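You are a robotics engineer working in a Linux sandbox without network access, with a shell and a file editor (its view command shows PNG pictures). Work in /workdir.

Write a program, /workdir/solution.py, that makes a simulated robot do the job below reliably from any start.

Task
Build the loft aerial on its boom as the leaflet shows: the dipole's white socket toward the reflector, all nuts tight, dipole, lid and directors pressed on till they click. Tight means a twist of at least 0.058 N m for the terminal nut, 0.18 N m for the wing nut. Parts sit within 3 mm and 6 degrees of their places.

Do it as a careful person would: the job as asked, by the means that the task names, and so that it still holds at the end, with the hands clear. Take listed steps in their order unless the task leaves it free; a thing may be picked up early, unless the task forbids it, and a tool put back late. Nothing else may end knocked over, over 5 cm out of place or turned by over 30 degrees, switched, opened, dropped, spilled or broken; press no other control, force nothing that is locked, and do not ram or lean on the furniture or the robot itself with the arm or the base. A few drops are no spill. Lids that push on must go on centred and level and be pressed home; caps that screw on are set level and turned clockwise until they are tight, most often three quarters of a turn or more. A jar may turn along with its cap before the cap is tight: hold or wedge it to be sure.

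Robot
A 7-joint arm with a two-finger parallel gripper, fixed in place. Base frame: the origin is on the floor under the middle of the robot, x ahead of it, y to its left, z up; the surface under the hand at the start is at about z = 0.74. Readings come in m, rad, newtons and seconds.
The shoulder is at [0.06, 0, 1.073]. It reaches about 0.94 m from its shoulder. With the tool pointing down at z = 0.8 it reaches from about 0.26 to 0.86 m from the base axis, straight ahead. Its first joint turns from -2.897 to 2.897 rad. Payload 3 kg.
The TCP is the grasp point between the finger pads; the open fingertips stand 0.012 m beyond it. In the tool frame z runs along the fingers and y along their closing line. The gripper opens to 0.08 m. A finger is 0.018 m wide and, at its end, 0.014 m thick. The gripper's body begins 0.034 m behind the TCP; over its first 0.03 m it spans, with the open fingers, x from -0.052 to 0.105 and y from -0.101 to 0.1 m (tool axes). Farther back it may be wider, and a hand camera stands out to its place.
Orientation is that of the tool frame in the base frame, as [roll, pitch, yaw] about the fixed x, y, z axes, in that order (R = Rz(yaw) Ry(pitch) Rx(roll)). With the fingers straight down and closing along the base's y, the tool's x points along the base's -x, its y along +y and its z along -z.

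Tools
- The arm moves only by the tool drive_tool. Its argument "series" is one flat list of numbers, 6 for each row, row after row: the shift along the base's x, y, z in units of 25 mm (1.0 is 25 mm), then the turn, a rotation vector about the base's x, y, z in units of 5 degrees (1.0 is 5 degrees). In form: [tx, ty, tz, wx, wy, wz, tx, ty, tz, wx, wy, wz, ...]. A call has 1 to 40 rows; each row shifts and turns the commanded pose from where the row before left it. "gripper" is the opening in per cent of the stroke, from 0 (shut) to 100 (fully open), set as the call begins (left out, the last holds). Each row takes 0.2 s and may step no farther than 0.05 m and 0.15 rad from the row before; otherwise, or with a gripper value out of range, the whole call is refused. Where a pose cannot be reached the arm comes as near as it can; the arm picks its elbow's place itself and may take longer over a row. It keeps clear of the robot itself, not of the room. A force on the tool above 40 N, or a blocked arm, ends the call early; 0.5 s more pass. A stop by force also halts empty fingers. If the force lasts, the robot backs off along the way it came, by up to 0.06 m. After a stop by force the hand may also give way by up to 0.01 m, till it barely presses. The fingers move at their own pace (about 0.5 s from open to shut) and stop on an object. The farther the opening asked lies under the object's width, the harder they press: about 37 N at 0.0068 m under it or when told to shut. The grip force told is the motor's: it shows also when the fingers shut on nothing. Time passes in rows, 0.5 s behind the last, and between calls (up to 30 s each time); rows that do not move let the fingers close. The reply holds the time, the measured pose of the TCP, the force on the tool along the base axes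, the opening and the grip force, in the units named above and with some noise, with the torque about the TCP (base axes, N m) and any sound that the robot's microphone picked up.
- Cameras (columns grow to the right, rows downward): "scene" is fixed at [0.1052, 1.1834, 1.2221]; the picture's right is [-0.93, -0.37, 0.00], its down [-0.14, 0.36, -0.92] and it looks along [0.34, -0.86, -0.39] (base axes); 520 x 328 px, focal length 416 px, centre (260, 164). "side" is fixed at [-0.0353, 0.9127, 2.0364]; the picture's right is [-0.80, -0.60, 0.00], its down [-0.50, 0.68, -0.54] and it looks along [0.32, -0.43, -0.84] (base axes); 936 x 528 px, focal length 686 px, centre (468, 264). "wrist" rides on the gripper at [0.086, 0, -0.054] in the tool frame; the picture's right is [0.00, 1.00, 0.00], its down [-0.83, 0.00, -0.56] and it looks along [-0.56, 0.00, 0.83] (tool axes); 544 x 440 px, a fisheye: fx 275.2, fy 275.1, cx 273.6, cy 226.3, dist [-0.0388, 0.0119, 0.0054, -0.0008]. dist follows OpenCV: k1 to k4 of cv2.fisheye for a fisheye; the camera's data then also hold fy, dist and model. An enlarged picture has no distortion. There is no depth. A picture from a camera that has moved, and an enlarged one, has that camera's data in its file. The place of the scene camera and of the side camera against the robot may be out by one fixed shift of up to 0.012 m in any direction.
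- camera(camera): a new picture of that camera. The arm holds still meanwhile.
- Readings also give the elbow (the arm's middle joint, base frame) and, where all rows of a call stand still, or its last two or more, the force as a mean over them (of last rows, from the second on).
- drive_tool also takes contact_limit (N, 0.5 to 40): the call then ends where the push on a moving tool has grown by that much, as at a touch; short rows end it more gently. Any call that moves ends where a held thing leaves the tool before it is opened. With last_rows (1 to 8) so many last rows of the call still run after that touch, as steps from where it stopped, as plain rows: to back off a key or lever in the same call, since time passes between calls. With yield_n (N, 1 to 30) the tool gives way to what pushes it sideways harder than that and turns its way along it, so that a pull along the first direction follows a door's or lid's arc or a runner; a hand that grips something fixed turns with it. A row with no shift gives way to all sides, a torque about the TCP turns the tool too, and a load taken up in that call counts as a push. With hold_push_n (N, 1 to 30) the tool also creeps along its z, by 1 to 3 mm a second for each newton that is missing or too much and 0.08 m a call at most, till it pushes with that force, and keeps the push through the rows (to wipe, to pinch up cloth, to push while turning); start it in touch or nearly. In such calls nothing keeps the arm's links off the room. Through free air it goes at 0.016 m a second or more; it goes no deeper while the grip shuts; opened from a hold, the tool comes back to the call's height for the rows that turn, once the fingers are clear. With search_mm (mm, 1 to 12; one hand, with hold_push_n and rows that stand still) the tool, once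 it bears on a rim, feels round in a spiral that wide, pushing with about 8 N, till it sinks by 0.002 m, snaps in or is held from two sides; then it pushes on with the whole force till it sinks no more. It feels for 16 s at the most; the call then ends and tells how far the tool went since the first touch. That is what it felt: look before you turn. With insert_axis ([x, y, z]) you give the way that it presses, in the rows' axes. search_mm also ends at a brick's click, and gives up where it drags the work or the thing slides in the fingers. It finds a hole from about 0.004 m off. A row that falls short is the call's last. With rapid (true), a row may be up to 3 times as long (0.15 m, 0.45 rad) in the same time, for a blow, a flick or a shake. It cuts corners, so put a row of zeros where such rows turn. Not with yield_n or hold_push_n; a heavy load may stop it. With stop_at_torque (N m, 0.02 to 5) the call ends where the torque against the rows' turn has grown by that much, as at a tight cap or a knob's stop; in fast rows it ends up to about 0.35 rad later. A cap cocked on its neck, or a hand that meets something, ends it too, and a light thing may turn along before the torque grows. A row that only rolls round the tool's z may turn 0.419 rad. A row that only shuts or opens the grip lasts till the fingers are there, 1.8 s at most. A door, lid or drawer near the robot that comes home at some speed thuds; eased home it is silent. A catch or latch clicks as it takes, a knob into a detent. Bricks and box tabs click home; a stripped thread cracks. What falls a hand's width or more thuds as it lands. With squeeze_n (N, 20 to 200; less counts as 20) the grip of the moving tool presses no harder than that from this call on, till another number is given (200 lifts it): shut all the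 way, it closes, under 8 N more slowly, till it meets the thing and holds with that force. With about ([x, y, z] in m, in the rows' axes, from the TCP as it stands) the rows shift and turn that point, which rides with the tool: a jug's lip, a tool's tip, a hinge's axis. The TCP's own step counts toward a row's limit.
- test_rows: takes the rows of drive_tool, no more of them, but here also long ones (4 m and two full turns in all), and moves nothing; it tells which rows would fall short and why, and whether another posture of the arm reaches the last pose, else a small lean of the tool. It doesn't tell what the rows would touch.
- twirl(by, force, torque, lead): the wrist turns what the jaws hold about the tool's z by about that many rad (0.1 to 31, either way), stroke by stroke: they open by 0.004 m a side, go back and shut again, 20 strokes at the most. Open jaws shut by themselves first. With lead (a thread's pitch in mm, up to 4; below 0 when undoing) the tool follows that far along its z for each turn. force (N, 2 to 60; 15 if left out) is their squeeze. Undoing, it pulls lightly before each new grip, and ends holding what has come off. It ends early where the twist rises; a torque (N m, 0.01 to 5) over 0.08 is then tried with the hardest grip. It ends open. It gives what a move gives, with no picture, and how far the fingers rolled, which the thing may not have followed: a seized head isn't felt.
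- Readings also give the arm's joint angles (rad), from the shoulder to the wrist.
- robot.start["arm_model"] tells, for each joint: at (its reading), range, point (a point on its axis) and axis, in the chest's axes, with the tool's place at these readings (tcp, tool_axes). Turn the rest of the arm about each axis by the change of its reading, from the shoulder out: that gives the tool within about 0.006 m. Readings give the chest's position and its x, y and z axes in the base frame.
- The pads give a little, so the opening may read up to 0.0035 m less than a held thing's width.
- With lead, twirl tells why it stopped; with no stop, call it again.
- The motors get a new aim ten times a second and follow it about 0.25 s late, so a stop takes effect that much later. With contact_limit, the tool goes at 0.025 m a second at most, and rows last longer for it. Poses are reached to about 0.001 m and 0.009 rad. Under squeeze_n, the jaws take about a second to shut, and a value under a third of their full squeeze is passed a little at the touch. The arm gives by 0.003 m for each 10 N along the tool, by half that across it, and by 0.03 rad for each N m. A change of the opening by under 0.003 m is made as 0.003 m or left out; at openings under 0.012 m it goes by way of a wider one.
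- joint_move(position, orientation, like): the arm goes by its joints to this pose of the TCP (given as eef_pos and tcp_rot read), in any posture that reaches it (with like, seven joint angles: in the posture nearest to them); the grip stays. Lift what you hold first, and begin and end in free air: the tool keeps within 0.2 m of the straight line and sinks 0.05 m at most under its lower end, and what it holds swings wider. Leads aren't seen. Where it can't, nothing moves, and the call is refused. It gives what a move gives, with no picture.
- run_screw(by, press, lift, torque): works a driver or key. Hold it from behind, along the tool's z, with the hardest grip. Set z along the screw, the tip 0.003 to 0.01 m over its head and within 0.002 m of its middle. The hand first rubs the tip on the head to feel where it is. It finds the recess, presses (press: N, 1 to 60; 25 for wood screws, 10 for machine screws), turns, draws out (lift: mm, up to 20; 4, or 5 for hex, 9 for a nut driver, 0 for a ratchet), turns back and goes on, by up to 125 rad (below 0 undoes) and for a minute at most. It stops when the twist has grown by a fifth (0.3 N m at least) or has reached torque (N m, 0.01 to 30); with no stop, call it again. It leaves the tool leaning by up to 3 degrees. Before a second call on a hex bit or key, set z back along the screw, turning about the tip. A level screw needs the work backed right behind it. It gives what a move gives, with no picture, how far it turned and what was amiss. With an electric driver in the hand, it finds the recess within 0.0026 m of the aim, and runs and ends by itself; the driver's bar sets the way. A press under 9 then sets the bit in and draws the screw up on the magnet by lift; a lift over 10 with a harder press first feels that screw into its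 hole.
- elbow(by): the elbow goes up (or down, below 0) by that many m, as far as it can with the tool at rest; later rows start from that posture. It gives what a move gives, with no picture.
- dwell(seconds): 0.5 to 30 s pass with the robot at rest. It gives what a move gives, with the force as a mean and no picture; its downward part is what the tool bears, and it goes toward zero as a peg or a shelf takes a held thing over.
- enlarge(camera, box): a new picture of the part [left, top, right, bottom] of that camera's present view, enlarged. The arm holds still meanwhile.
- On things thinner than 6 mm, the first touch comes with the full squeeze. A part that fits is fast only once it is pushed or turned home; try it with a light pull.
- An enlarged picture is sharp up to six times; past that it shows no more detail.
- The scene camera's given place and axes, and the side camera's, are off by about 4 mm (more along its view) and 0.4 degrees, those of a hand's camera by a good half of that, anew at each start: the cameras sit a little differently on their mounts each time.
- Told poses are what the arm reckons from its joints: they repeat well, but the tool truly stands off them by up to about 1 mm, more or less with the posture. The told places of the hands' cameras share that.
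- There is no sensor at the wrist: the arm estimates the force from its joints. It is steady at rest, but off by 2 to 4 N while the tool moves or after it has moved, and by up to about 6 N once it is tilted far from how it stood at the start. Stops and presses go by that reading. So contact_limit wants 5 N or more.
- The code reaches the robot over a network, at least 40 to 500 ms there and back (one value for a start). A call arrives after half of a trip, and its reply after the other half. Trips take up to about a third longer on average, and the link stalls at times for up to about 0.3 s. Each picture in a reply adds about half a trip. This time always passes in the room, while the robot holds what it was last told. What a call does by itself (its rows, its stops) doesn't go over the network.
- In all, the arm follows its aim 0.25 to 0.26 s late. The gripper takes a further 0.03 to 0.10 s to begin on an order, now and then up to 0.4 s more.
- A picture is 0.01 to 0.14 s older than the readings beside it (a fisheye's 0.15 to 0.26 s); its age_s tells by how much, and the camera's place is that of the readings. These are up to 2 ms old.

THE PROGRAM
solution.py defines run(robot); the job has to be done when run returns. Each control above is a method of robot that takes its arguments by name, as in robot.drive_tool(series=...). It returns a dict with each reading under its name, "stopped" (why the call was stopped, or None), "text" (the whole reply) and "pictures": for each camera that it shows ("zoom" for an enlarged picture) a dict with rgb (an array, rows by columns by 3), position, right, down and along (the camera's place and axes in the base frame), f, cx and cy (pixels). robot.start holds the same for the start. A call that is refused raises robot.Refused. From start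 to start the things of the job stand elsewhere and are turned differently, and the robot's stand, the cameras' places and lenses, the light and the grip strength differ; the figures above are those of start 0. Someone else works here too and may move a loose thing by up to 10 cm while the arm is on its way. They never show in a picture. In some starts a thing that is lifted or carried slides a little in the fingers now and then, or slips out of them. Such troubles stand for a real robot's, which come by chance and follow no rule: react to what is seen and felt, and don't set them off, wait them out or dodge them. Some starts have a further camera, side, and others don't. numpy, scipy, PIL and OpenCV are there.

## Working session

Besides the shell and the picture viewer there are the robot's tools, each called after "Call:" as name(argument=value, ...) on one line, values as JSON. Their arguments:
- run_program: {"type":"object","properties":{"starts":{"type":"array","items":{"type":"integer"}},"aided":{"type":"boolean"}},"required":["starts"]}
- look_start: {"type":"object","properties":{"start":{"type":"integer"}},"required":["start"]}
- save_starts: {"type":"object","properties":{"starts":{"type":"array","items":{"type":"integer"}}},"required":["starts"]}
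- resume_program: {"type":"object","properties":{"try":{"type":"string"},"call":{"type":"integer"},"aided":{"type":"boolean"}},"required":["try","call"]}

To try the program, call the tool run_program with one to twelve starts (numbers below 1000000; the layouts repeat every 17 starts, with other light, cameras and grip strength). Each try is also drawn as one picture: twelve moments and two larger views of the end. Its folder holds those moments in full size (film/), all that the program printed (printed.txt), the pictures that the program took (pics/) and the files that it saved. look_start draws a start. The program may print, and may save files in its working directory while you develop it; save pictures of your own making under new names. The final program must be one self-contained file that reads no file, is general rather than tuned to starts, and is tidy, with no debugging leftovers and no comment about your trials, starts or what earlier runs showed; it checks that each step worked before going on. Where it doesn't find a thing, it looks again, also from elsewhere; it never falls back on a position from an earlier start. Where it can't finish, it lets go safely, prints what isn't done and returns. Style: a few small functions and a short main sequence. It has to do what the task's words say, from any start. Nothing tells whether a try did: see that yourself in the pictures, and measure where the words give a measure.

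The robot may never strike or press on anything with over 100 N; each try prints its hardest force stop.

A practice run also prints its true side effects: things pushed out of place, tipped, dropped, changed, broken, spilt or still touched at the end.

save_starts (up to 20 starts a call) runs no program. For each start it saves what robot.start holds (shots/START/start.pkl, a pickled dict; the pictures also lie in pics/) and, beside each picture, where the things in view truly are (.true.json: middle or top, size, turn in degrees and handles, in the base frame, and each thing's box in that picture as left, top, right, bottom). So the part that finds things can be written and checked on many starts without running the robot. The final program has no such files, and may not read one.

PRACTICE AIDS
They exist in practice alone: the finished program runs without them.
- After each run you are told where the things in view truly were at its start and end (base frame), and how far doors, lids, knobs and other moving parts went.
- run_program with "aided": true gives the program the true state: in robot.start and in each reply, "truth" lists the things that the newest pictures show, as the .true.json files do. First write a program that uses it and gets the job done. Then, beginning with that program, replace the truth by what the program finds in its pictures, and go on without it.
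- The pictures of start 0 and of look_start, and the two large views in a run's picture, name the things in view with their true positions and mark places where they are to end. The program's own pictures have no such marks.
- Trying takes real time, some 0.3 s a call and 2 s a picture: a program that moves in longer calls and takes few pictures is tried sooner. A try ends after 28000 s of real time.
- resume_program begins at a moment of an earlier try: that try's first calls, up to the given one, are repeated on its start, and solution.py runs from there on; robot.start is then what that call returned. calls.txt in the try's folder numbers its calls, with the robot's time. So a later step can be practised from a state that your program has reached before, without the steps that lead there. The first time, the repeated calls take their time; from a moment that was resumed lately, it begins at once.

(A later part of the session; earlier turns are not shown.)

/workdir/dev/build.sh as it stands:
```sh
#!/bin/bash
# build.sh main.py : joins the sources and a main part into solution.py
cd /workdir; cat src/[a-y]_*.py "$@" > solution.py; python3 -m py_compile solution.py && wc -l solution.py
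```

```bash
cd /workdir && cat src/h_handle.py src/i_mount.py
```

```text
# ---------------------------------------------------------------- looking for parts

def look_at(arm, bench, spot, reach, distance, side=Z, part=None):
    """A picture of a spot's surroundings, taken from a side given in the boom's axes."""
    room = bench.room()
    travel(arm, room, *viewpoint(arm, room, spot, distance, bench.table[:3, :3] @ side, bench.things(part)))
    return arm.look(spot, reach)


def find_leaflet(arm, bench):
    for side in ((0, -0.5, 1), (-0.4, -0.4, 1), (0.4, -0.4, 1), (0, -0.2, 1)):
        view = look_at(arm, bench, apply(bench.table, (0.2, 0.2, 0.08)), 0.33, 0.55, side)
        if (pose := spot_leaflet(view, bench)) is not None:
            return pose
    raise Trouble("the leaflet was not found")


def overhead_looks(bench):
    return [(apply(bench.table, (x, y, 0)), 0.24, 0.45, Z)
            for x, y in ((0.55, -0.05), (0.55, 0.17), (0.2, 0.12), (0.2, -0.07), (-0.15, -0.05), (-0.17, 0.17))]


def survey(arm, bench, wanted, near=None):
    """Looks for the wanted parts: round a spot, then over the whole table from above, then from the sides."""
    slants = ((0, -0.6, 1), (0.5, 0.3, 1), (-0.5, 0.3, 1))
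    looks = [(near, 0.17, 0.33, side) for side in (Z, *slants) if near is not None] + overhead_looks(bench)
    looks += [(apply(bench.table, (x, y, 0)), 0.17, 0.33, side)
              for side in slants for x in (-0.25, -0.02, 0.2, 0.42, 0.65) for y in (-0.08, 0.14)]
    for look in looks:
        if all(part.pose is not None for part in wanted):
            return
        with contextlib.suppress(NoWay):
            notice(look_at(arm, bench, *look), bench)
        log('survey', len(VIEWS) - 1, 'missing', [part.kind.name for part in bench.missing()])
    for part in wanted:
        part.vain_searches += part.pose is None


def locate(arm, bench, part):
    """Measures a loose part from close by, and looks for it if it is not where it was."""
    kind, alike = part.kind, next(kinds for kinds in LOOK_ALIKES if part.kind in kinds)
    for side in (Z, (0, -0.5, 1), (0.4, 0.3, 1), (-0.4, 0.3, 1), Z)[part.tumbled or kind is WING_NUT:]:
        if part.pose is None:
            survey(arm, bench, [part], part.last_spot)
        if part.pose is None:
            break
        view = look_at(arm, bench, part.middle, kind.radius + 0.03, 0.17 + kind.radius, side, part)
        found = identify(view, bench, bench.things(part), alike, [kind] if part.tumbled else [], part.middle, 0.02)
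        log('locate', len(VIEWS) - 1, kind.name, 'as', found.kind.name, found.sure, 'q', found.quality, 'sight', found.in_sight, 'edges', found.edges, 'moved', np.linalg.norm(apply(found.pose, found.kind.middle) - part.middle) * 1000, 'up', found.pose[2, 2], 'LEANS' * found.leans, check(found.kind, found.pose))
        as_before = found.edges > 0.7 and gap(found.pose, part.pose)[0] < 6 * MM
        if found.kind is kind and (found.sure or as_before):
            part.pose, part.leans, part.glimpsed = found.pose, found.leans, False
            part.tumbled = part.tumbled and (found.leans or not upright(found.pose))
            return
        part.lose(part.middle)
        part.tumbled = True
        notice(view, bench)
    raise Trouble(f"the {kind.name} was not found")


def corners(part, pose):
    return apply(pose, box(*zip(part.shape.low, part.shape.high)))


# ---------------------------------------------------------------- taking and putting down

SLIDES = ([shift(z=z * MM) for z in (0, 4, 8, 12, 16)] + [shift(x=x * MM) for x in (-8, -4, 4, 8)]
          + [turn(Y, angle) for angle in (-12, -6, 6, 12)])


def holding(arm, grasp):
    """Whether the fingers press on something about as wide as the hold."""
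    narrowest = 0.3 * MM if grasp.rough else max(0.3 * MM, grasp.hold.width - 5.5 * MM)
    return narrowest < arm.opening < grasp.hold.span(grasp.twist) + 2 * MM and arm.reading["grip_force"] > 5


def in_hand(view, part, blockers):
    """The tool's pose in the frame of the part that it holds, as a view shows it, and the share of
    the part's edges that bear this out. The part may have slid."""
    def fitted(slide):
        def pose(values):
            return view.tool @ slide @ nudge(values) @ inv(part.grasp.tool)

        spread = (1.0 * MM, 0.4 * MM, 0.8 * MM, 0.008, 0.01, 0.012)
        values, share = fit(lambda at: [(view, part.shape, pose(at), view.hand() + blockers)], spread, (1.5, 0.8, 0.4, 0.2))
        return inv(pose(values)) @ view.tool, share

    fits = [fitted(slide) for slide in SLIDES]
    held, share = max(fits, key=lambda found: found[1] + 0.1 * (found is fits[0]))
    log('in hand', len(VIEWS) - 1, part.kind.name, share, (inv(held) @ part.grasp.tool)[:3, 3] * 1000, np.degrees(rotvec(inv(held) @ part.grasp.tool)), check(part.kind, view.tool @ inv(held)), [round(f[1], 2) for f in fits] if fits[0][1] < max(f[1] for f in fits) - 0.03 else '')
    return held, share


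def approach(arm, bench, part, station, opening):
    """Brings the hand to just above a part, looks at the part once more unless it is hidden from
    there, and corrects the station by what it sees."""
    bench.in_work, others = part, bench.things(part)
    part.failures.append(station.tool)
    arm.grip(opening)
    travel(arm, bench.room(), station.empty[-1], station.posture)
    view = arm.look(corners(part, part.pose), 0.006)
    if in_view(view, part, others) > 0.5:
        pose, share = refine(view, part.kind, part.pose, others, 2.0, 1.5)
        log('standoff', len(VIEWS) - 1, share, (pose - part.pose)[:3, 3] * 1000, gap(pose, part.pose)[1], check(part.kind, pose))
        if share < 0.42:
            raise Trouble(f"the {part.kind.name} is not where it was")
        change = pose @ inv(part.pose)
        station.follow(np.r_[(change @ station.tool - station.tool)[:2, 3], 0, rotvec(change)[2]])
        part.pose = pose


def level_wings(arm, bench, part, station):
    """Presses both wings of a wing nut down, so that it lies level on their tips."""
    log('LEVEL')
    approach(arm, bench, part, station, 0.017)
    if arm.move(*station.empty[-2::-1], contact_limit=8):
        arm.move(shift(z=-1.5 * MM) @ station.tool, step=0.001, contact_limit=5)
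    log('pressed', (arm.tool - station.tool)[:3, 3] * 1000)
    arm.move(*station.empty, contact_limit=12)
    part.pose = on_wing_tips(bench.table, part.pose)


def take(arm, bench, part, grasp, source):
    """Grips a part and lifts it."""
    approach(arm, bench, part, source, grasp.opening)
    kind, pose = part.kind, part.pose
    if arm.move(*source.empty[-2::-1], contact_limit=8):
        arm.settle(source.tool, contact_limit=8)
    if gap(arm.tool, source.tool)[0] > 2.5 * MM:
        arm.move(*source.empty[1:], contact_limit=12)
        raise Bump(f"the fingers were stopped short of the {kind.name}")
    if not arm.grip(0, squeeze_n=60):
        arm.move(shift(z=MM) @ arm.aim)
        arm.grip(0)
    grasp.tool = inv(pose) @ arm.tool
    log('gripped', arm.opening * 1000, grasp.hold.width * 1000, (arm.tool - source.tool)[:3, 3] * 1000)
    if not holding(arm, grasp):
        let_go(arm, part, grasp, source, pose)
        raise Trouble(f"the grip on the {kind.name} missed")
    part.grasp, part.source = grasp, source
    if not arm.move(*source.laden, step=0.01, contact_limit=12) or not holding(arm, grasp):
        raise Trouble(f"the {kind.name} did not come up with the hand")


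def let_go(arm, part, grasp, station, pose):
    arm.grip(grasp.opening)
    part.pose, part.grasp = pose, None
    back = inv(station.tool) @ arm.tool
    arm.move(*(T @ back for T in station.empty[1:]), contact_limit=12)


def carry(arm, bench, part, goal, posture):
    """Takes a part that has just been lifted away from the table's edge, and then to a goal."""
    room, load = bench.room(part), (part.shape, inv(part.grasp.tool))
    inward = off_the_edge(arm.kinematics, room, part.source, [(hand_shape(round(arm.opening / MM)), np.eye(4)), load])
    if inward is part.source.laden[-1] or arm.move(inward, step=0.02):
        travel(arm, room, goal, posture, [load])
    if arm.reading["stopped"] or not holding(arm, part.grasp):
        raise Trouble(f"the {part.kind.name} has left the fingers")


def lower(arm, station):
    """Lowers what the hand holds to a station at the table, and tells how far short of it it stopped."""
    if arm.move(*station.laden[-2::-1], contact_limit=8):
        arm.move(station.tool, step=0.002, contact_limit=6)
    log('down', (arm.tool - station.tool)[:3, 3] * 1000)
    return gap(arm.tool, station.tool)[0]


def slid_onto_table(arm, bench, part):
    """Whether the camera shows the held part standing on the table, lower in the fingers than it was."""
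    view = arm.look(corners(part, arm.tool @ inv(part.grasp.tool)), 0.02)
    held, share = in_hand(view, part, bench.things(part))
    return share > 0.5 and bench.room(part).over_table(part.shape, arm.tool @ inv(held)) < 5 * MM


def prepare(arm, bench, part):
    """Makes one move toward the part's standing upright where it can be taken for mounting."""
    if station := plan_levelling(arm.kinematics, bench.room(part), part):
        return level_wings(arm, bench, part, station)
    moved, plan = plan_progress(arm.kinematics, bench, part)
    if moved is not part:
        locate(arm, bench, moved)
        plan = plan_preparation(arm.kinematics, bench, moved, part)
    if not plan:
        part.failures.clear()
        raise Trouble(f"the hand cannot get at the {part.kind.name}")
    grasp, source, target, settled = plan
    log('PREP', moved.kind.name, 'hold', moved.kind.holds.index(grasp.hold), 'twist', grasp.twist, 'margin', grasp.margin, 'lean', np.degrees(np.arcsin(-source.tool[2, 0])), np.degrees(np.arcsin(-target.tool[2, 0])), 'to', apply(inv(bench.table), settled[:3, 3])[:2], 'tilt', np.degrees(np.arccos(np.clip([moved.pose[2, 2], settled[2, 2]], -1, 1))).round())
    take(arm, bench, moved, grasp, source)
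    carry(arm, bench, moved, target.laden[-1], target.posture)
    early = bool(lower(arm, target) > (0.025 if moved.leans or grasp.rough else 0.005))
    if early and not slid_onto_table(arm, bench, moved):
        raise Bump(f"the {moved.kind.name} touched down early")
    let_go(arm, moved, grasp, target, settled)
    moved.failures.clear()
    moved.tumbled, moved.glimpsed = moved.tumbled or early or grasp.rough, True
    if moved is not part:
        locate(arm, bench, moved)


def recover(arm, bench, bumped):
    """Gets the hand free and empty after trouble, and looks for the part that was in work; after a
    bump, at all the others too. If the hand still holds the part, it first goes back to where it was taken."""
    part = bench.in_work
    if part.grasp and arm.opening > 0.3 * MM:
        arm.move(raised(arm.aim, min(arm.aim[2, 3] + 0.04, bench.boom[2, 3] + 0.08)), contact_limit=15)
        travel(arm, bench.room(part), part.source.laden[-1], part.source.posture, [(part.shape, inv(part.grasp.tool))])
        lower(arm, part.source)
        let_go(arm, part, part.grasp, part.source, part.pose)
    if part.pose is not None:
        part.lose(np.r_[arm.tool[:2, 3], bench.table[2, 3]] if part.grasp else part.middle)
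    part.tumbled = True
    arm.move(shift(z=0.04) @ arm.aim, contact_limit=15)
    for look in overhead_looks(bench) * bumped:
        notice(look_at(arm, bench, *look), bench)
    survey(arm, bench, [other for other in bench.missing() if other is part or not other.vain_searches], part.last_spot)


# ---------------------------------------------------------------- mounting

def seat_offset(view, bench, part):
    """How far sideways the boom and what is on it appear from where they are reckoned to be."""
    fixed = [(BOOM, bench.boom)] + [(other.shape, other.pose) for other in bench.parts if other.mounted]
    front = view.hand() + [(part.shape, view.tool @ inv(part.grasp.tool))]

    def scene(values):
        things = [(shape, shift(*values) @ T) for shape, T in fixed]
        return [(view, *thing, front + [other for other in things if other is not thing]) for thing in things]

    values, share = fit(scene, (1.0 * MM, 1.0 * MM, 0.8 * MM), (1.5, 0.8, 0.4, 0.2))
    log('seat', share, values @ view.tool[:3, :3] * 1000)
    return shift(*values[:2])


def line_up(arm, bench, part, seat, posture):
    """Carries the part to above its seat, measures both there and lines them up. Returns the seat's pose."""
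    room = bench.room(part)
    clear = next((z for z in np.arange(0.01, 0.08, 0.002) if room.around(part.shape, shift(z=z) @ seat) > 0.006), 0.08)
    carry(arm, bench, part, shift(z=clear + 0.01) @ seat @ part.grasp.tool, posture)
    stretch = [seat[:3, 3] + 0.055 * s * bench.boom[:3, 0] for s in SIDES]
    body = np.clip(corners(part, arm.tool @ inv(part.grasp.tool)), seat[:3, 3] - 0.06, seat[:3, 3] + 0.09)
    view = arm.look(np.vstack([stretch, body]), 0.004)
    held, share = in_hand(view, part, bench.things(part))
    distance, angle = gap(held, part.grasp.tool)
    if share < 0.45 or distance > 4.5 * MM or angle > 3:
        raise Trouble(f"the {part.kind.name} has shifted in the fingers")
    part.grasp.tool = held
    seat = seat_offset(view, bench, part) @ seat
    for z in sorted({clear - 0.003, min(clear - 0.003, 0.015)}, reverse=True):
        if not arm.settle(shift(z=z) @ seat @ held, inv(held)[:3, 3], contact_limit=8):
            break
    return seat


def height(arm, part, seat):
    log('   where', (inv(seat) @ arm.tool @ inv(part.grasp.tool))[:3, 3] * 1000)
    return (arm.tool @ inv(part.grasp.tool) - seat)[2, 3]


def feel_in(arm, push):
    arm.drive([], rest=5, hold_push_n=push, search_mm=3)


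def lower_home(arm, part, seat):
    """Lets a part down over its studs."""
    for _ in range(5):
        arm.move(shift(z=-height(arm, part, seat) - 3 * MM) @ arm.aim, step=0.003, contact_limit=6)
        if height(arm, part, seat) < 5.5 * MM:
            return
        feel_in(arm, 10)
    raise Trouble(f"the {part.kind.name} does not go over its stud")


def press_on(arm, part, seat):
    """Presses a part on till it clicks or, with no click heard, withstands a light pull."""
    snaps = arm.snaps
    for push in (25, 30, 30):
        feel_in(arm, push)
        left = height(arm, part, seat)
        if left < 8 * MM and arm.snaps > snaps:
            return
        if left < 2.5 * MM and not arm.move(shift(z=0.008) @ arm.aim, step=0.001, contact_limit=8):
            return
    raise Trouble(f"the {part.kind.name} did not click")


def set_on_thread(arm, part, seat):
    feel_in(arm, 6)
    if not 2.5 * MM < height(arm, part, seat) < 9.6 * MM:
        raise Trouble(f"the {part.kind.name} missed its stud")


def rolled(T, degrees, step):
    return [T @ turn(Z, angle) for angle in np.linspace(0, degrees, int(abs(degrees) / step) + 2)[1:]]


def stroke(arm, end):
    """Rolls the hand on to an end pose. True if the nut stops it twice at the same place."""
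    def left():
        return (heading(arm.aim[:3, 0]) - heading(end[:3, 0]) + 60) % 360 - 60

    stopped_at = np.inf
    while not arm.drive(rolled(end @ turn(Z, -left()), left(), 5.5), stop_at_torque=0.45):
        log('   torque stop at', left())
        gained, stopped_at = stopped_at - left(), left()
        arm.drive(rolled(arm.aim, -12, 5))
        if gained < 12:
            return True
    return False


def screw_on_wing_nut(arm, part, seat):
    """Starts the nut in the grip, then turns it by its wings with half-open fingers, stroke by stroke."""
    set_on_thread(arm, part, seat)
    arm.drive(rolled(arm.aim, min(200, np.degrees(arm.kinematics.high[6] - 0.35 - arm.joints[6])), 12), hold_push_n=4)
    end = pointing_down(apply(seat, (0, 0, 0.019)), heading(-arm.tool[:3, 0]))
    arm.grip(0.02)
    part.grasp, part.pose, back = None, seat, 180
    for count in range(24):
        above = shift(z=0.022) @ end
        left = (heading(arm.aim[:3, 0]) - heading(end[:3, 0]) + 60) % 360 - 60
        arm.drive(between(arm.aim, above @ turn(Z, -left), 0.012) + rolled(above @ turn(Z, -left), left - back, 22))
        if not arm.move(end @ turn(Z, -back), step=0.01, contact_limit=8):
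            back = 40 + (back - 100) % 180
        elif stroke(arm, end):
            log('   tight after', count + 1)
            return
        else:
            back = 220
    raise Trouble("the wing nut did not come tight")


def screw_on_terminal_nut(arm, part, seat):
    """Twirls the nut down till the twist stops it twice at the same place or, with the fingers
    slipping at the end of its thread, three times running."""
    set_on_thread(arm, part, seat)
    part.grasp, part.pose, turned, stops = None, seat, 0.0, 0
    for _ in range(9):
        reading = arm.call("twirl", by=20, force=20, torque=0.08, lead=0.65 * (turned < 42))
        roll = abs(float(re.search(r"fingers rolled: (\S+)", reading["text"])[1]))
        turned, stops = turned + roll, (stops + 1) * ("twist" in (reading["stopped"] or ""))
        if (stops and roll < 0.3) or (stops > 2 and turned > 42):
            arm.call("twirl", by=0.5, force=20, torque=0.11)
            return
    raise Trouble("the terminal nut did not come tight")


FASTENERS = {REFLECTOR: lower_home, BOARD: lower_home, WING_NUT: screw_on_wing_nut, TERMINAL_NUT: screw_on_terminal_nut}


def release(arm, bench, part):
    """Opens the fingers as far as there is room, if they are still shut, and lifts the hand."""
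    if part.grasp:
        width, room = round(part.grasp.hold.width / MM), bench.room(part)
        openings = [w for w in (width + 12, width + 8) if w <= 80 and room.around(hand_shape(w), arm.tool) > 1.5 * MM]
        arm.grip((openings + [width + 4])[0] * MM)
    part.grasp, above = None, shift(z=0.045) @ arm.aim
    if not any(arm.move(above, step=0.01, contact_limit=12) for _ in range(3)):
        raise Trouble(f"the fingers are caught on the {part.kind.name}")


def seated(view, bench, part):
    """Whether the view shows the part on its seat."""
    kind, blockers = part.kind, view.hand() + bench.things(part)
    spread = (1.5 * MM,) * 3 + (0.02, 0.02, 1.0 if kind is WING_NUT else 0.02)
    values, share = fit(lambda at: [(view, part.shape, about_middle(kind, part.pose, at), blockers)], spread, (1.5, 0.8, 0.4, 0.3))
    log('seated', len(VIEWS) - 1, kind.name, share, values[:3] * 1000, np.degrees(values[3:]), check(kind, part.pose))
    return share > 0.5 and np.linalg.norm(values[:3]) < 3 * MM and np.linalg.norm(values[3:5]) < np.radians(4)


def inspect(arm, bench, part):
    """Makes sure of a mounted part from where the hand is, or else from other sides."""
    if not seated(arm.look(corners(part, part.pose)), bench, part):
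        views = (look_at(arm, bench, part.middle, part.kind.radius + 0.01, 0.15 + part.kind.radius, side, part)
                 for side in ((0.4, -0.7, 1), (0.7, 0.3, 1), Z))
        if not any(seated(view, bench, part) for view in views):
            raise Trouble(f"the {part.kind.name} is not on its seat")


def mount(arm, bench, part, grasp, source, seat, posture):
    log('MOUNT', part.kind.name, 'hold', part.kind.holds.index(grasp.hold), 'margin', grasp.margin, 'q7', posture[6])
    take(arm, bench, part, grasp, source)
    seat = line_up(arm, bench, part, seat, posture)
    FASTENERS.get(part.kind, press_on)(arm, part, seat)
    release(arm, bench, part)
    part.pose, part.mounted = bench.seat(part), True
    if part.kind is WING_NUT:
        part.pose = part.pose @ turn(Z, heading(arm.tool[:3, 0]) - heading(bench.boom[:3, 0]) + 30)
    inspect(arm, bench, part)
```

```bash
cd /workdir && cat src/j_main.py dev/log.py dev/main.py; cat dev/brief.sh
```

```text
# ---------------------------------------------------------------- the job

def advance(arm, bench, part):
    """Mounts the part if it stands ready, else makes one move toward that."""
    locate(arm, bench, part)
    room = bench.room(part)
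    for margin in () if part.leans else MARGINS:
        if plan := plan_mount(arm.kinematics, bench, room, part, part.pose, margin):
            return mount(arm, bench, part, *plan)
    return prepare(arm, bench, part)


def rescue(arm, bench, part):
    """Moves a part out of the way of what is yet to be mounted."""
    locate(arm, bench, part)
    if not stays_in_reach(arm.kinematics, bench, part):
        prepare(arm, bench, part)


def attempt(action, arm, bench, part):
    bench.in_work = part
    try:
        action(arm, bench, part)
    except Trouble as trouble:
        print(f"Starting again: {trouble}.")
        log('TROUBLE', trouble)
        for _ in range(3):
            with contextlib.suppress(Trouble):
                return recover(arm, bench, isinstance(trouble, Bump))


def do_step(arm, bench, part):
    for later in bench.parts[bench.parts.index(part) + 1:]:
        for _ in range(4):
            if later.pose is not None and (later.glimpsed or not stays_in_reach(arm.kinematics, bench, later)):
                attempt(rescue, arm, bench, later)
    for _ in range(20):
        attempt(advance, arm, bench, part)
        if part.mounted:
            return
        if part.vain_searches > 2:
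            break
    raise Trouble(f"the {part.kind.name} could not be mounted")


def look_round(arm):
    """Finds the boom, the leaflet and the parts."""
    bench = Bench(find_boom(arm))
    calibrate(arm, bench)
    bench.leaflet = find_leaflet(arm, bench)
    survey(arm, bench, bench.parts)
    return bench


def withdraw(arm):
    """Sets down whatever the hand still holds, and takes the hand clear of the work."""
    if arm.opening > 0.3 * MM and arm.reading["grip_force"] > 5:
        arm.move(shift(z=TABLE_Z - arm.aim[2, 3]) @ arm.aim, step=0.01, contact_limit=6)
        arm.grip(arm.opening + 0.008)
    arm.move(raised(arm.aim, TABLE_Z + 0.25), contact_limit=15)


def run(robot):
    arm, done = Arm(robot), 0
    try:
        bench = look_round(arm)
        for part in bench.parts:
            do_step(arm, bench, part)
            done += 1
        print("The aerial is built.")
    except Trouble as trouble:
        print(f"Stopped: {trouble}. Not mounted: {', '.join(kind.name for kind, _ in STEPS[done:])}.")
    with contextlib.suppress(Trouble):
        withdraw(arm)

import pickle, time, traceback
LOG = open('log.txt', 'w')
VIEWS = []
def log(*a):
    print(*[np.round(np.asarray(x, float), 4).tolist() if isinstance(x, (np.ndarray, np.floating)) else (round(x, 4) if isinstance(x, float) else x) for x in a], file=LOG, flush=True)
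class Kept:
    def __init__(s, v): s.__dict__.update({k: getattr(v, k) for k in ('rgb', 'f', 'centre', 'told', 'camera', 'tool', 'opening', 'tag', 'tc')})
_picture = Arm.picture
def picture(self, box):
    v = _picture(self, box); v.joints = self.joints; v.tag = ''; v.tc = self.table_colour; VIEWS.append(Kept(v)); return v
Arm.picture = picture
_call = Arm.call
SKIP = ('time','eef_pos','tcp_rot','contact_force','wrist_torque','gripper_width','grip_force','joint angles','elbow','chest position','chest axes',"joints allow a turn about the tool's z of",'truth','mean force')
NCALL = [0]
def call(self, name, **k):
    r = _call(self, name, **k)
    extra = [l for l in r['text'].split('\n') if l.split(':')[0] not in SKIP and l.strip()]
    kk = {a: (len(b) // 6 if a == 'series' else b) for a, b in k.items() if a not in ('position', 'orientation', 'like')}
    log('   >', r['time'], name, kk, 'p', r['eef_pos'], 'F', r['contact_force'], 'Tz', r['wrist_torque'][2], 'w', r['gripper_width'], r['grip_force'], r['stopped'] or '', extra or '')
    return r
Arm.call = call
def dump(**more):
    keep = [dict(rgb=cv2.imencode('.png', v.rgb, [cv2.IMWRITE_PNG_COMPRESSION, 1])[1], f=v.f, centre=v.centre, told=v.told, camera=v.camera, tool=v.tool, opening=v.opening, tag=v.tag, tc=v.tc) for v in VIEWS]
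    pickle.dump(dict(views=keep, **more), open('dump.pkl', 'wb'))

TRUTH = {}
LAST = []
CALLS = [0]
class Watch:
    def __init__(s, robot): s.robot = robot
    def __getattr__(s, k):
        f = getattr(s.robot, k)
        if not callable(f) or isinstance(f, type): return f
        def g(**a):
            r = f(**a); CALLS[0] += 1
            if k == 'enlarge':
                LAST[:] = r.get('truth') or []
                for x in LAST: TRUTH[(x['name'], tuple(x['centre']))] = x
            return r
        return g
watch = Watch
NAMES = {'red director': 'long director', 'yellow director': 'medium director', 'blue director': 'short director', 'lid': 'junction lid', 'dipole': 'folded dipole', 'reflector': 'reflector screen'}
def check(kind, T):
    c = apply(T, kind.middle); xs = [x for x in LAST if x['name'] == NAMES.get(kind.name, kind.name)]
    if not xs: return ''
    x = min(xs, key=lambda x: np.linalg.norm(c - x['centre']))
    return f"[true d {((c - x['centre']) * 1000).round(1).tolist()} tilt {x['tilt']} yaw {x['yaw']} vs {heading(np.cross(T[:3, 1], Z)) if kind not in (WING_NUT, TERMINAL_NUT) else heading(T[:3, 0]):.1f}]"
def save_state(arm, bench, name):
    pickle.dump(dict(boom=bench.boom, leaflet=bench.leaflet, parts=[(p.pose, p.mounted) for p in bench.parts], kin=arm.kinematics.__dict__, lens={k: v for k, v in arm.lens.items()},
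                     told_mount=arm.told_mount, correction=arm.correction, tc=arm.table_colour, calls=CALLS[0]), open(f'state_{name}.pkl', 'wb'))
    log('STATE', name, 'calls', CALLS[0], 'views', len(VIEWS))
def load_state(robot, path):
    S = pickle.load(open(path, 'rb')); arm = Arm.__new__(Arm); arm.robot, arm.reading = robot, robot.start
    arm.kinematics = Kinematics.__new__(Kinematics); arm.kinematics.__dict__.update(S['kin'])
    arm.aim, arm.lens, arm.told_mount, arm.correction, arm.table_colour = arm.tool, S['lens'], S['told_mount'], S['correction'], S['tc']
    arm.snaps = 0
    bench = Bench(S['boom']); bench.leaflet = S['leaflet']; CALLS[0] = S['calls']
    for p, (T, m) in zip(bench.parts, S['parts']): p.pose, p.mounted = T, m
    return arm, bench
_run, _do_step = run, do_step
def do_step(arm, bench, part):
    k = bench.parts.index(part)
    save_state(arm, bench, f's{k}'); log('==== STEP', k, part.kind.name, 't', arm.reading['time'])
    _do_step(arm, bench, part)
def run(robot):
    robot = watch(robot)
    try:
        _run(robot)
    except Exception:
        log(traceback.format_exc()); print('EXCEPTION')
    log('END calls', CALLS[0])
    dump()
#!/bin/bash
# brief.sh RUN : the log without calls, numbers shortened
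grep -v '^   >' /workdir/runs/*$1*/log.txt | grep -vE "   try|   hyp|   roll|SWING|STATE" | sed -E 's/([0-9]\.[0-9]{2})[0-9]+/\1/g; s/ director//g; s/terminal nut/tnut/g; s/matching //g; s/true d //' | cut -c1-${2:-170}
```

```bash
cd /workdir && cp -r src tmp/src_036 && dev/build.sh dev/log.py dev/main.py && cat dev/t_plan.py | head -70; ls runs | tail -20; df -h /workdir | tail -1; du -sh runs
```

```text
1908 solution.py
exec(open('/workdir/dev/tools.py').read())
LAY=pickle.load(open('/workdir/tmp/layouts.pkl','rb'))
def make(n):
    L=LAY[n]; b=Bench(L['boom']); b.leaflet=L['leaflet']
    for name,T in L['parts']:
        next(p for p in b.parts if p.kind.name==name and p.pose is None).pose=T
    return b,Kinematics(L['start'])
def lean(T): return round(np.degrees(np.arcsin(-T[2,0])))
def prep(kin,b,p,out,tag):
    r=plan_progress(kin,b,p)
    if r[0] is not p: tag='!!other:'+tag
    p,r=r
    if not r: out.append(f'!!{tag}FAIL {p.kind.name} {apply(inv(b.table),p.pose[:3,3])[:2].round(3)} up={upright(p.pose)}'); return False
    g,s,d,T=r
    side=np.linalg.norm(((s.laden[1]-s.laden[0])*[[1],[1],[0],[0]])[:3,3])
    out.append(f"{tag}{p.kind.name[:3]}{b.parts.index(p)}({lean(s.tool)}>{lean(d.tool)}{' h%d'%p.kind.holds.index(g.hold)}{' side%d'%(side*1000) if side>0 else ''}{' tight' if g.margin<0.005 else ''}{' tw%d'%g.twist if g.twist else ''})")
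    p.pose=T; return True
def sim(n,rng=None):
    b,kin=make(n); out=[]; t=time.time(); ok=True
    if rng is not None:
        for p in rng.choice(b.parts,4,replace=False):
            for _ in range(50):
                a=rng.uniform(0,2*np.pi); d=rng.uniform(0.03,0.1); T=about_middle(p.kind,p.pose,np.r_[d*np.cos(a),d*np.sin(a),0,0,0,rng.normal(0,0.3)])
                q=apply(inv(b.table)@T,p.shape.corners)
                if b.room(p).around(p.shape,T)>0.008 and q[:,1].min()>-0.21 and q[:,1].max()<0.3 and np.linalg.norm(T[:2,3])<max(0.9,np.linalg.norm(p.pose[:2,3])): p.pose=T; break
    for k,p in enumerate(b.parts):
        if p.kind in (REFLECTOR,DIPOLE,LONG,MEDIUM,SHORT) and k in (0,2,7):
            for o in b.parts[k+1:]:
                if not stays_in_reach(kin,b,o): prep(kin,b,o,out,'early:')
        for _ in range(7):
            m=next(filter(None,(plan_mount(kin,b,b.room(p),p,p.pose,mg) for mg in MARGINS)),None)
            if m: break
            if not prep(kin,b,p,out,''): break
        if not m: ok=False; out.append('!!NOMOUNT '+p.kind.name)
        p.pose=b.seat(p); p.mounted=True
    return ok,out,time.time()-t
if __name__=='__main__':
    for n in eval(sys.argv[1]):
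        ok,out,t=sim(n%17,np.random.default_rng(n) if n>=17 else None)
        print(n,ok,len(out),round(t),' '.join(o for o in out if len(sys.argv)>2 or '!!' in o),flush=True)
def plot(b,extra=(),k=700):
    im=np.full((int(0.75*k),int(1.4*k),3),255,'u1')
    P=lambda p:(np.c_[p[:,0]+0.5,0.5-p[:,1]]*k)
    for (s,T),c in [(t,(60,60,60)) for t in b.things()[:1]]+[(t,(200,200,200)) for t in b.things()[1:2]]+[(t,(30,30,220)) for t in b.things()[2:]]+[(t,(220,30,30)) for t in extra]:
        for so in s.solids: cv2.polylines(im,[cv2.convexHull(P(apply(inv(b.table)@T,so)).astype('i4'))],True,c)
    r=P(apply(inv(b.table),[(0.06,0,0)]))[0].astype(int)
    for R in (0.8,0.9): cv2.circle(im,tuple(r.tolist()),int(R*k),(0,160,0))
    return im
034_start227
034_start228
034_start229
034_start230
034_start231
034_start232
034_start233
034_start234
035_start235
035_start236
035_start237
035_start238
035_start239
035_start240
036_start235
036_start236
036_start237
036_start238
036_start239
036_start240
/dev/vda        252G  7.6G   74G  10% /
6.1G	runs
```

```bash
cd /workdir && (OMP_NUM_THREADS=1 timeout 560 python3 dev/t_plan.py "range(0,17,2)" > tmp/p0.txt 2>&1 &  OMP_NUM_THREADS=1 timeout 560 python3 dev/t_plan.py "range(1,17,2)" > tmp/p1.txt 2>&1; wait); cat tmp/p0.txt tmp/p1.txt
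```

```text
0 True 16 10 
2 True 16 9 
4 True 16 8 
6 True 16 7 
8 True 19 9 
10 True 13 8 
12 True 15 8 
14 True 16 7 
16 True 18 8 
1 True 14 8 
3 True 20 11 
5 True 15 11 
7 True 19 19 
9 True 15 8 
11 True 18 10 
13 True 17 10 
15 True 16 8 
```

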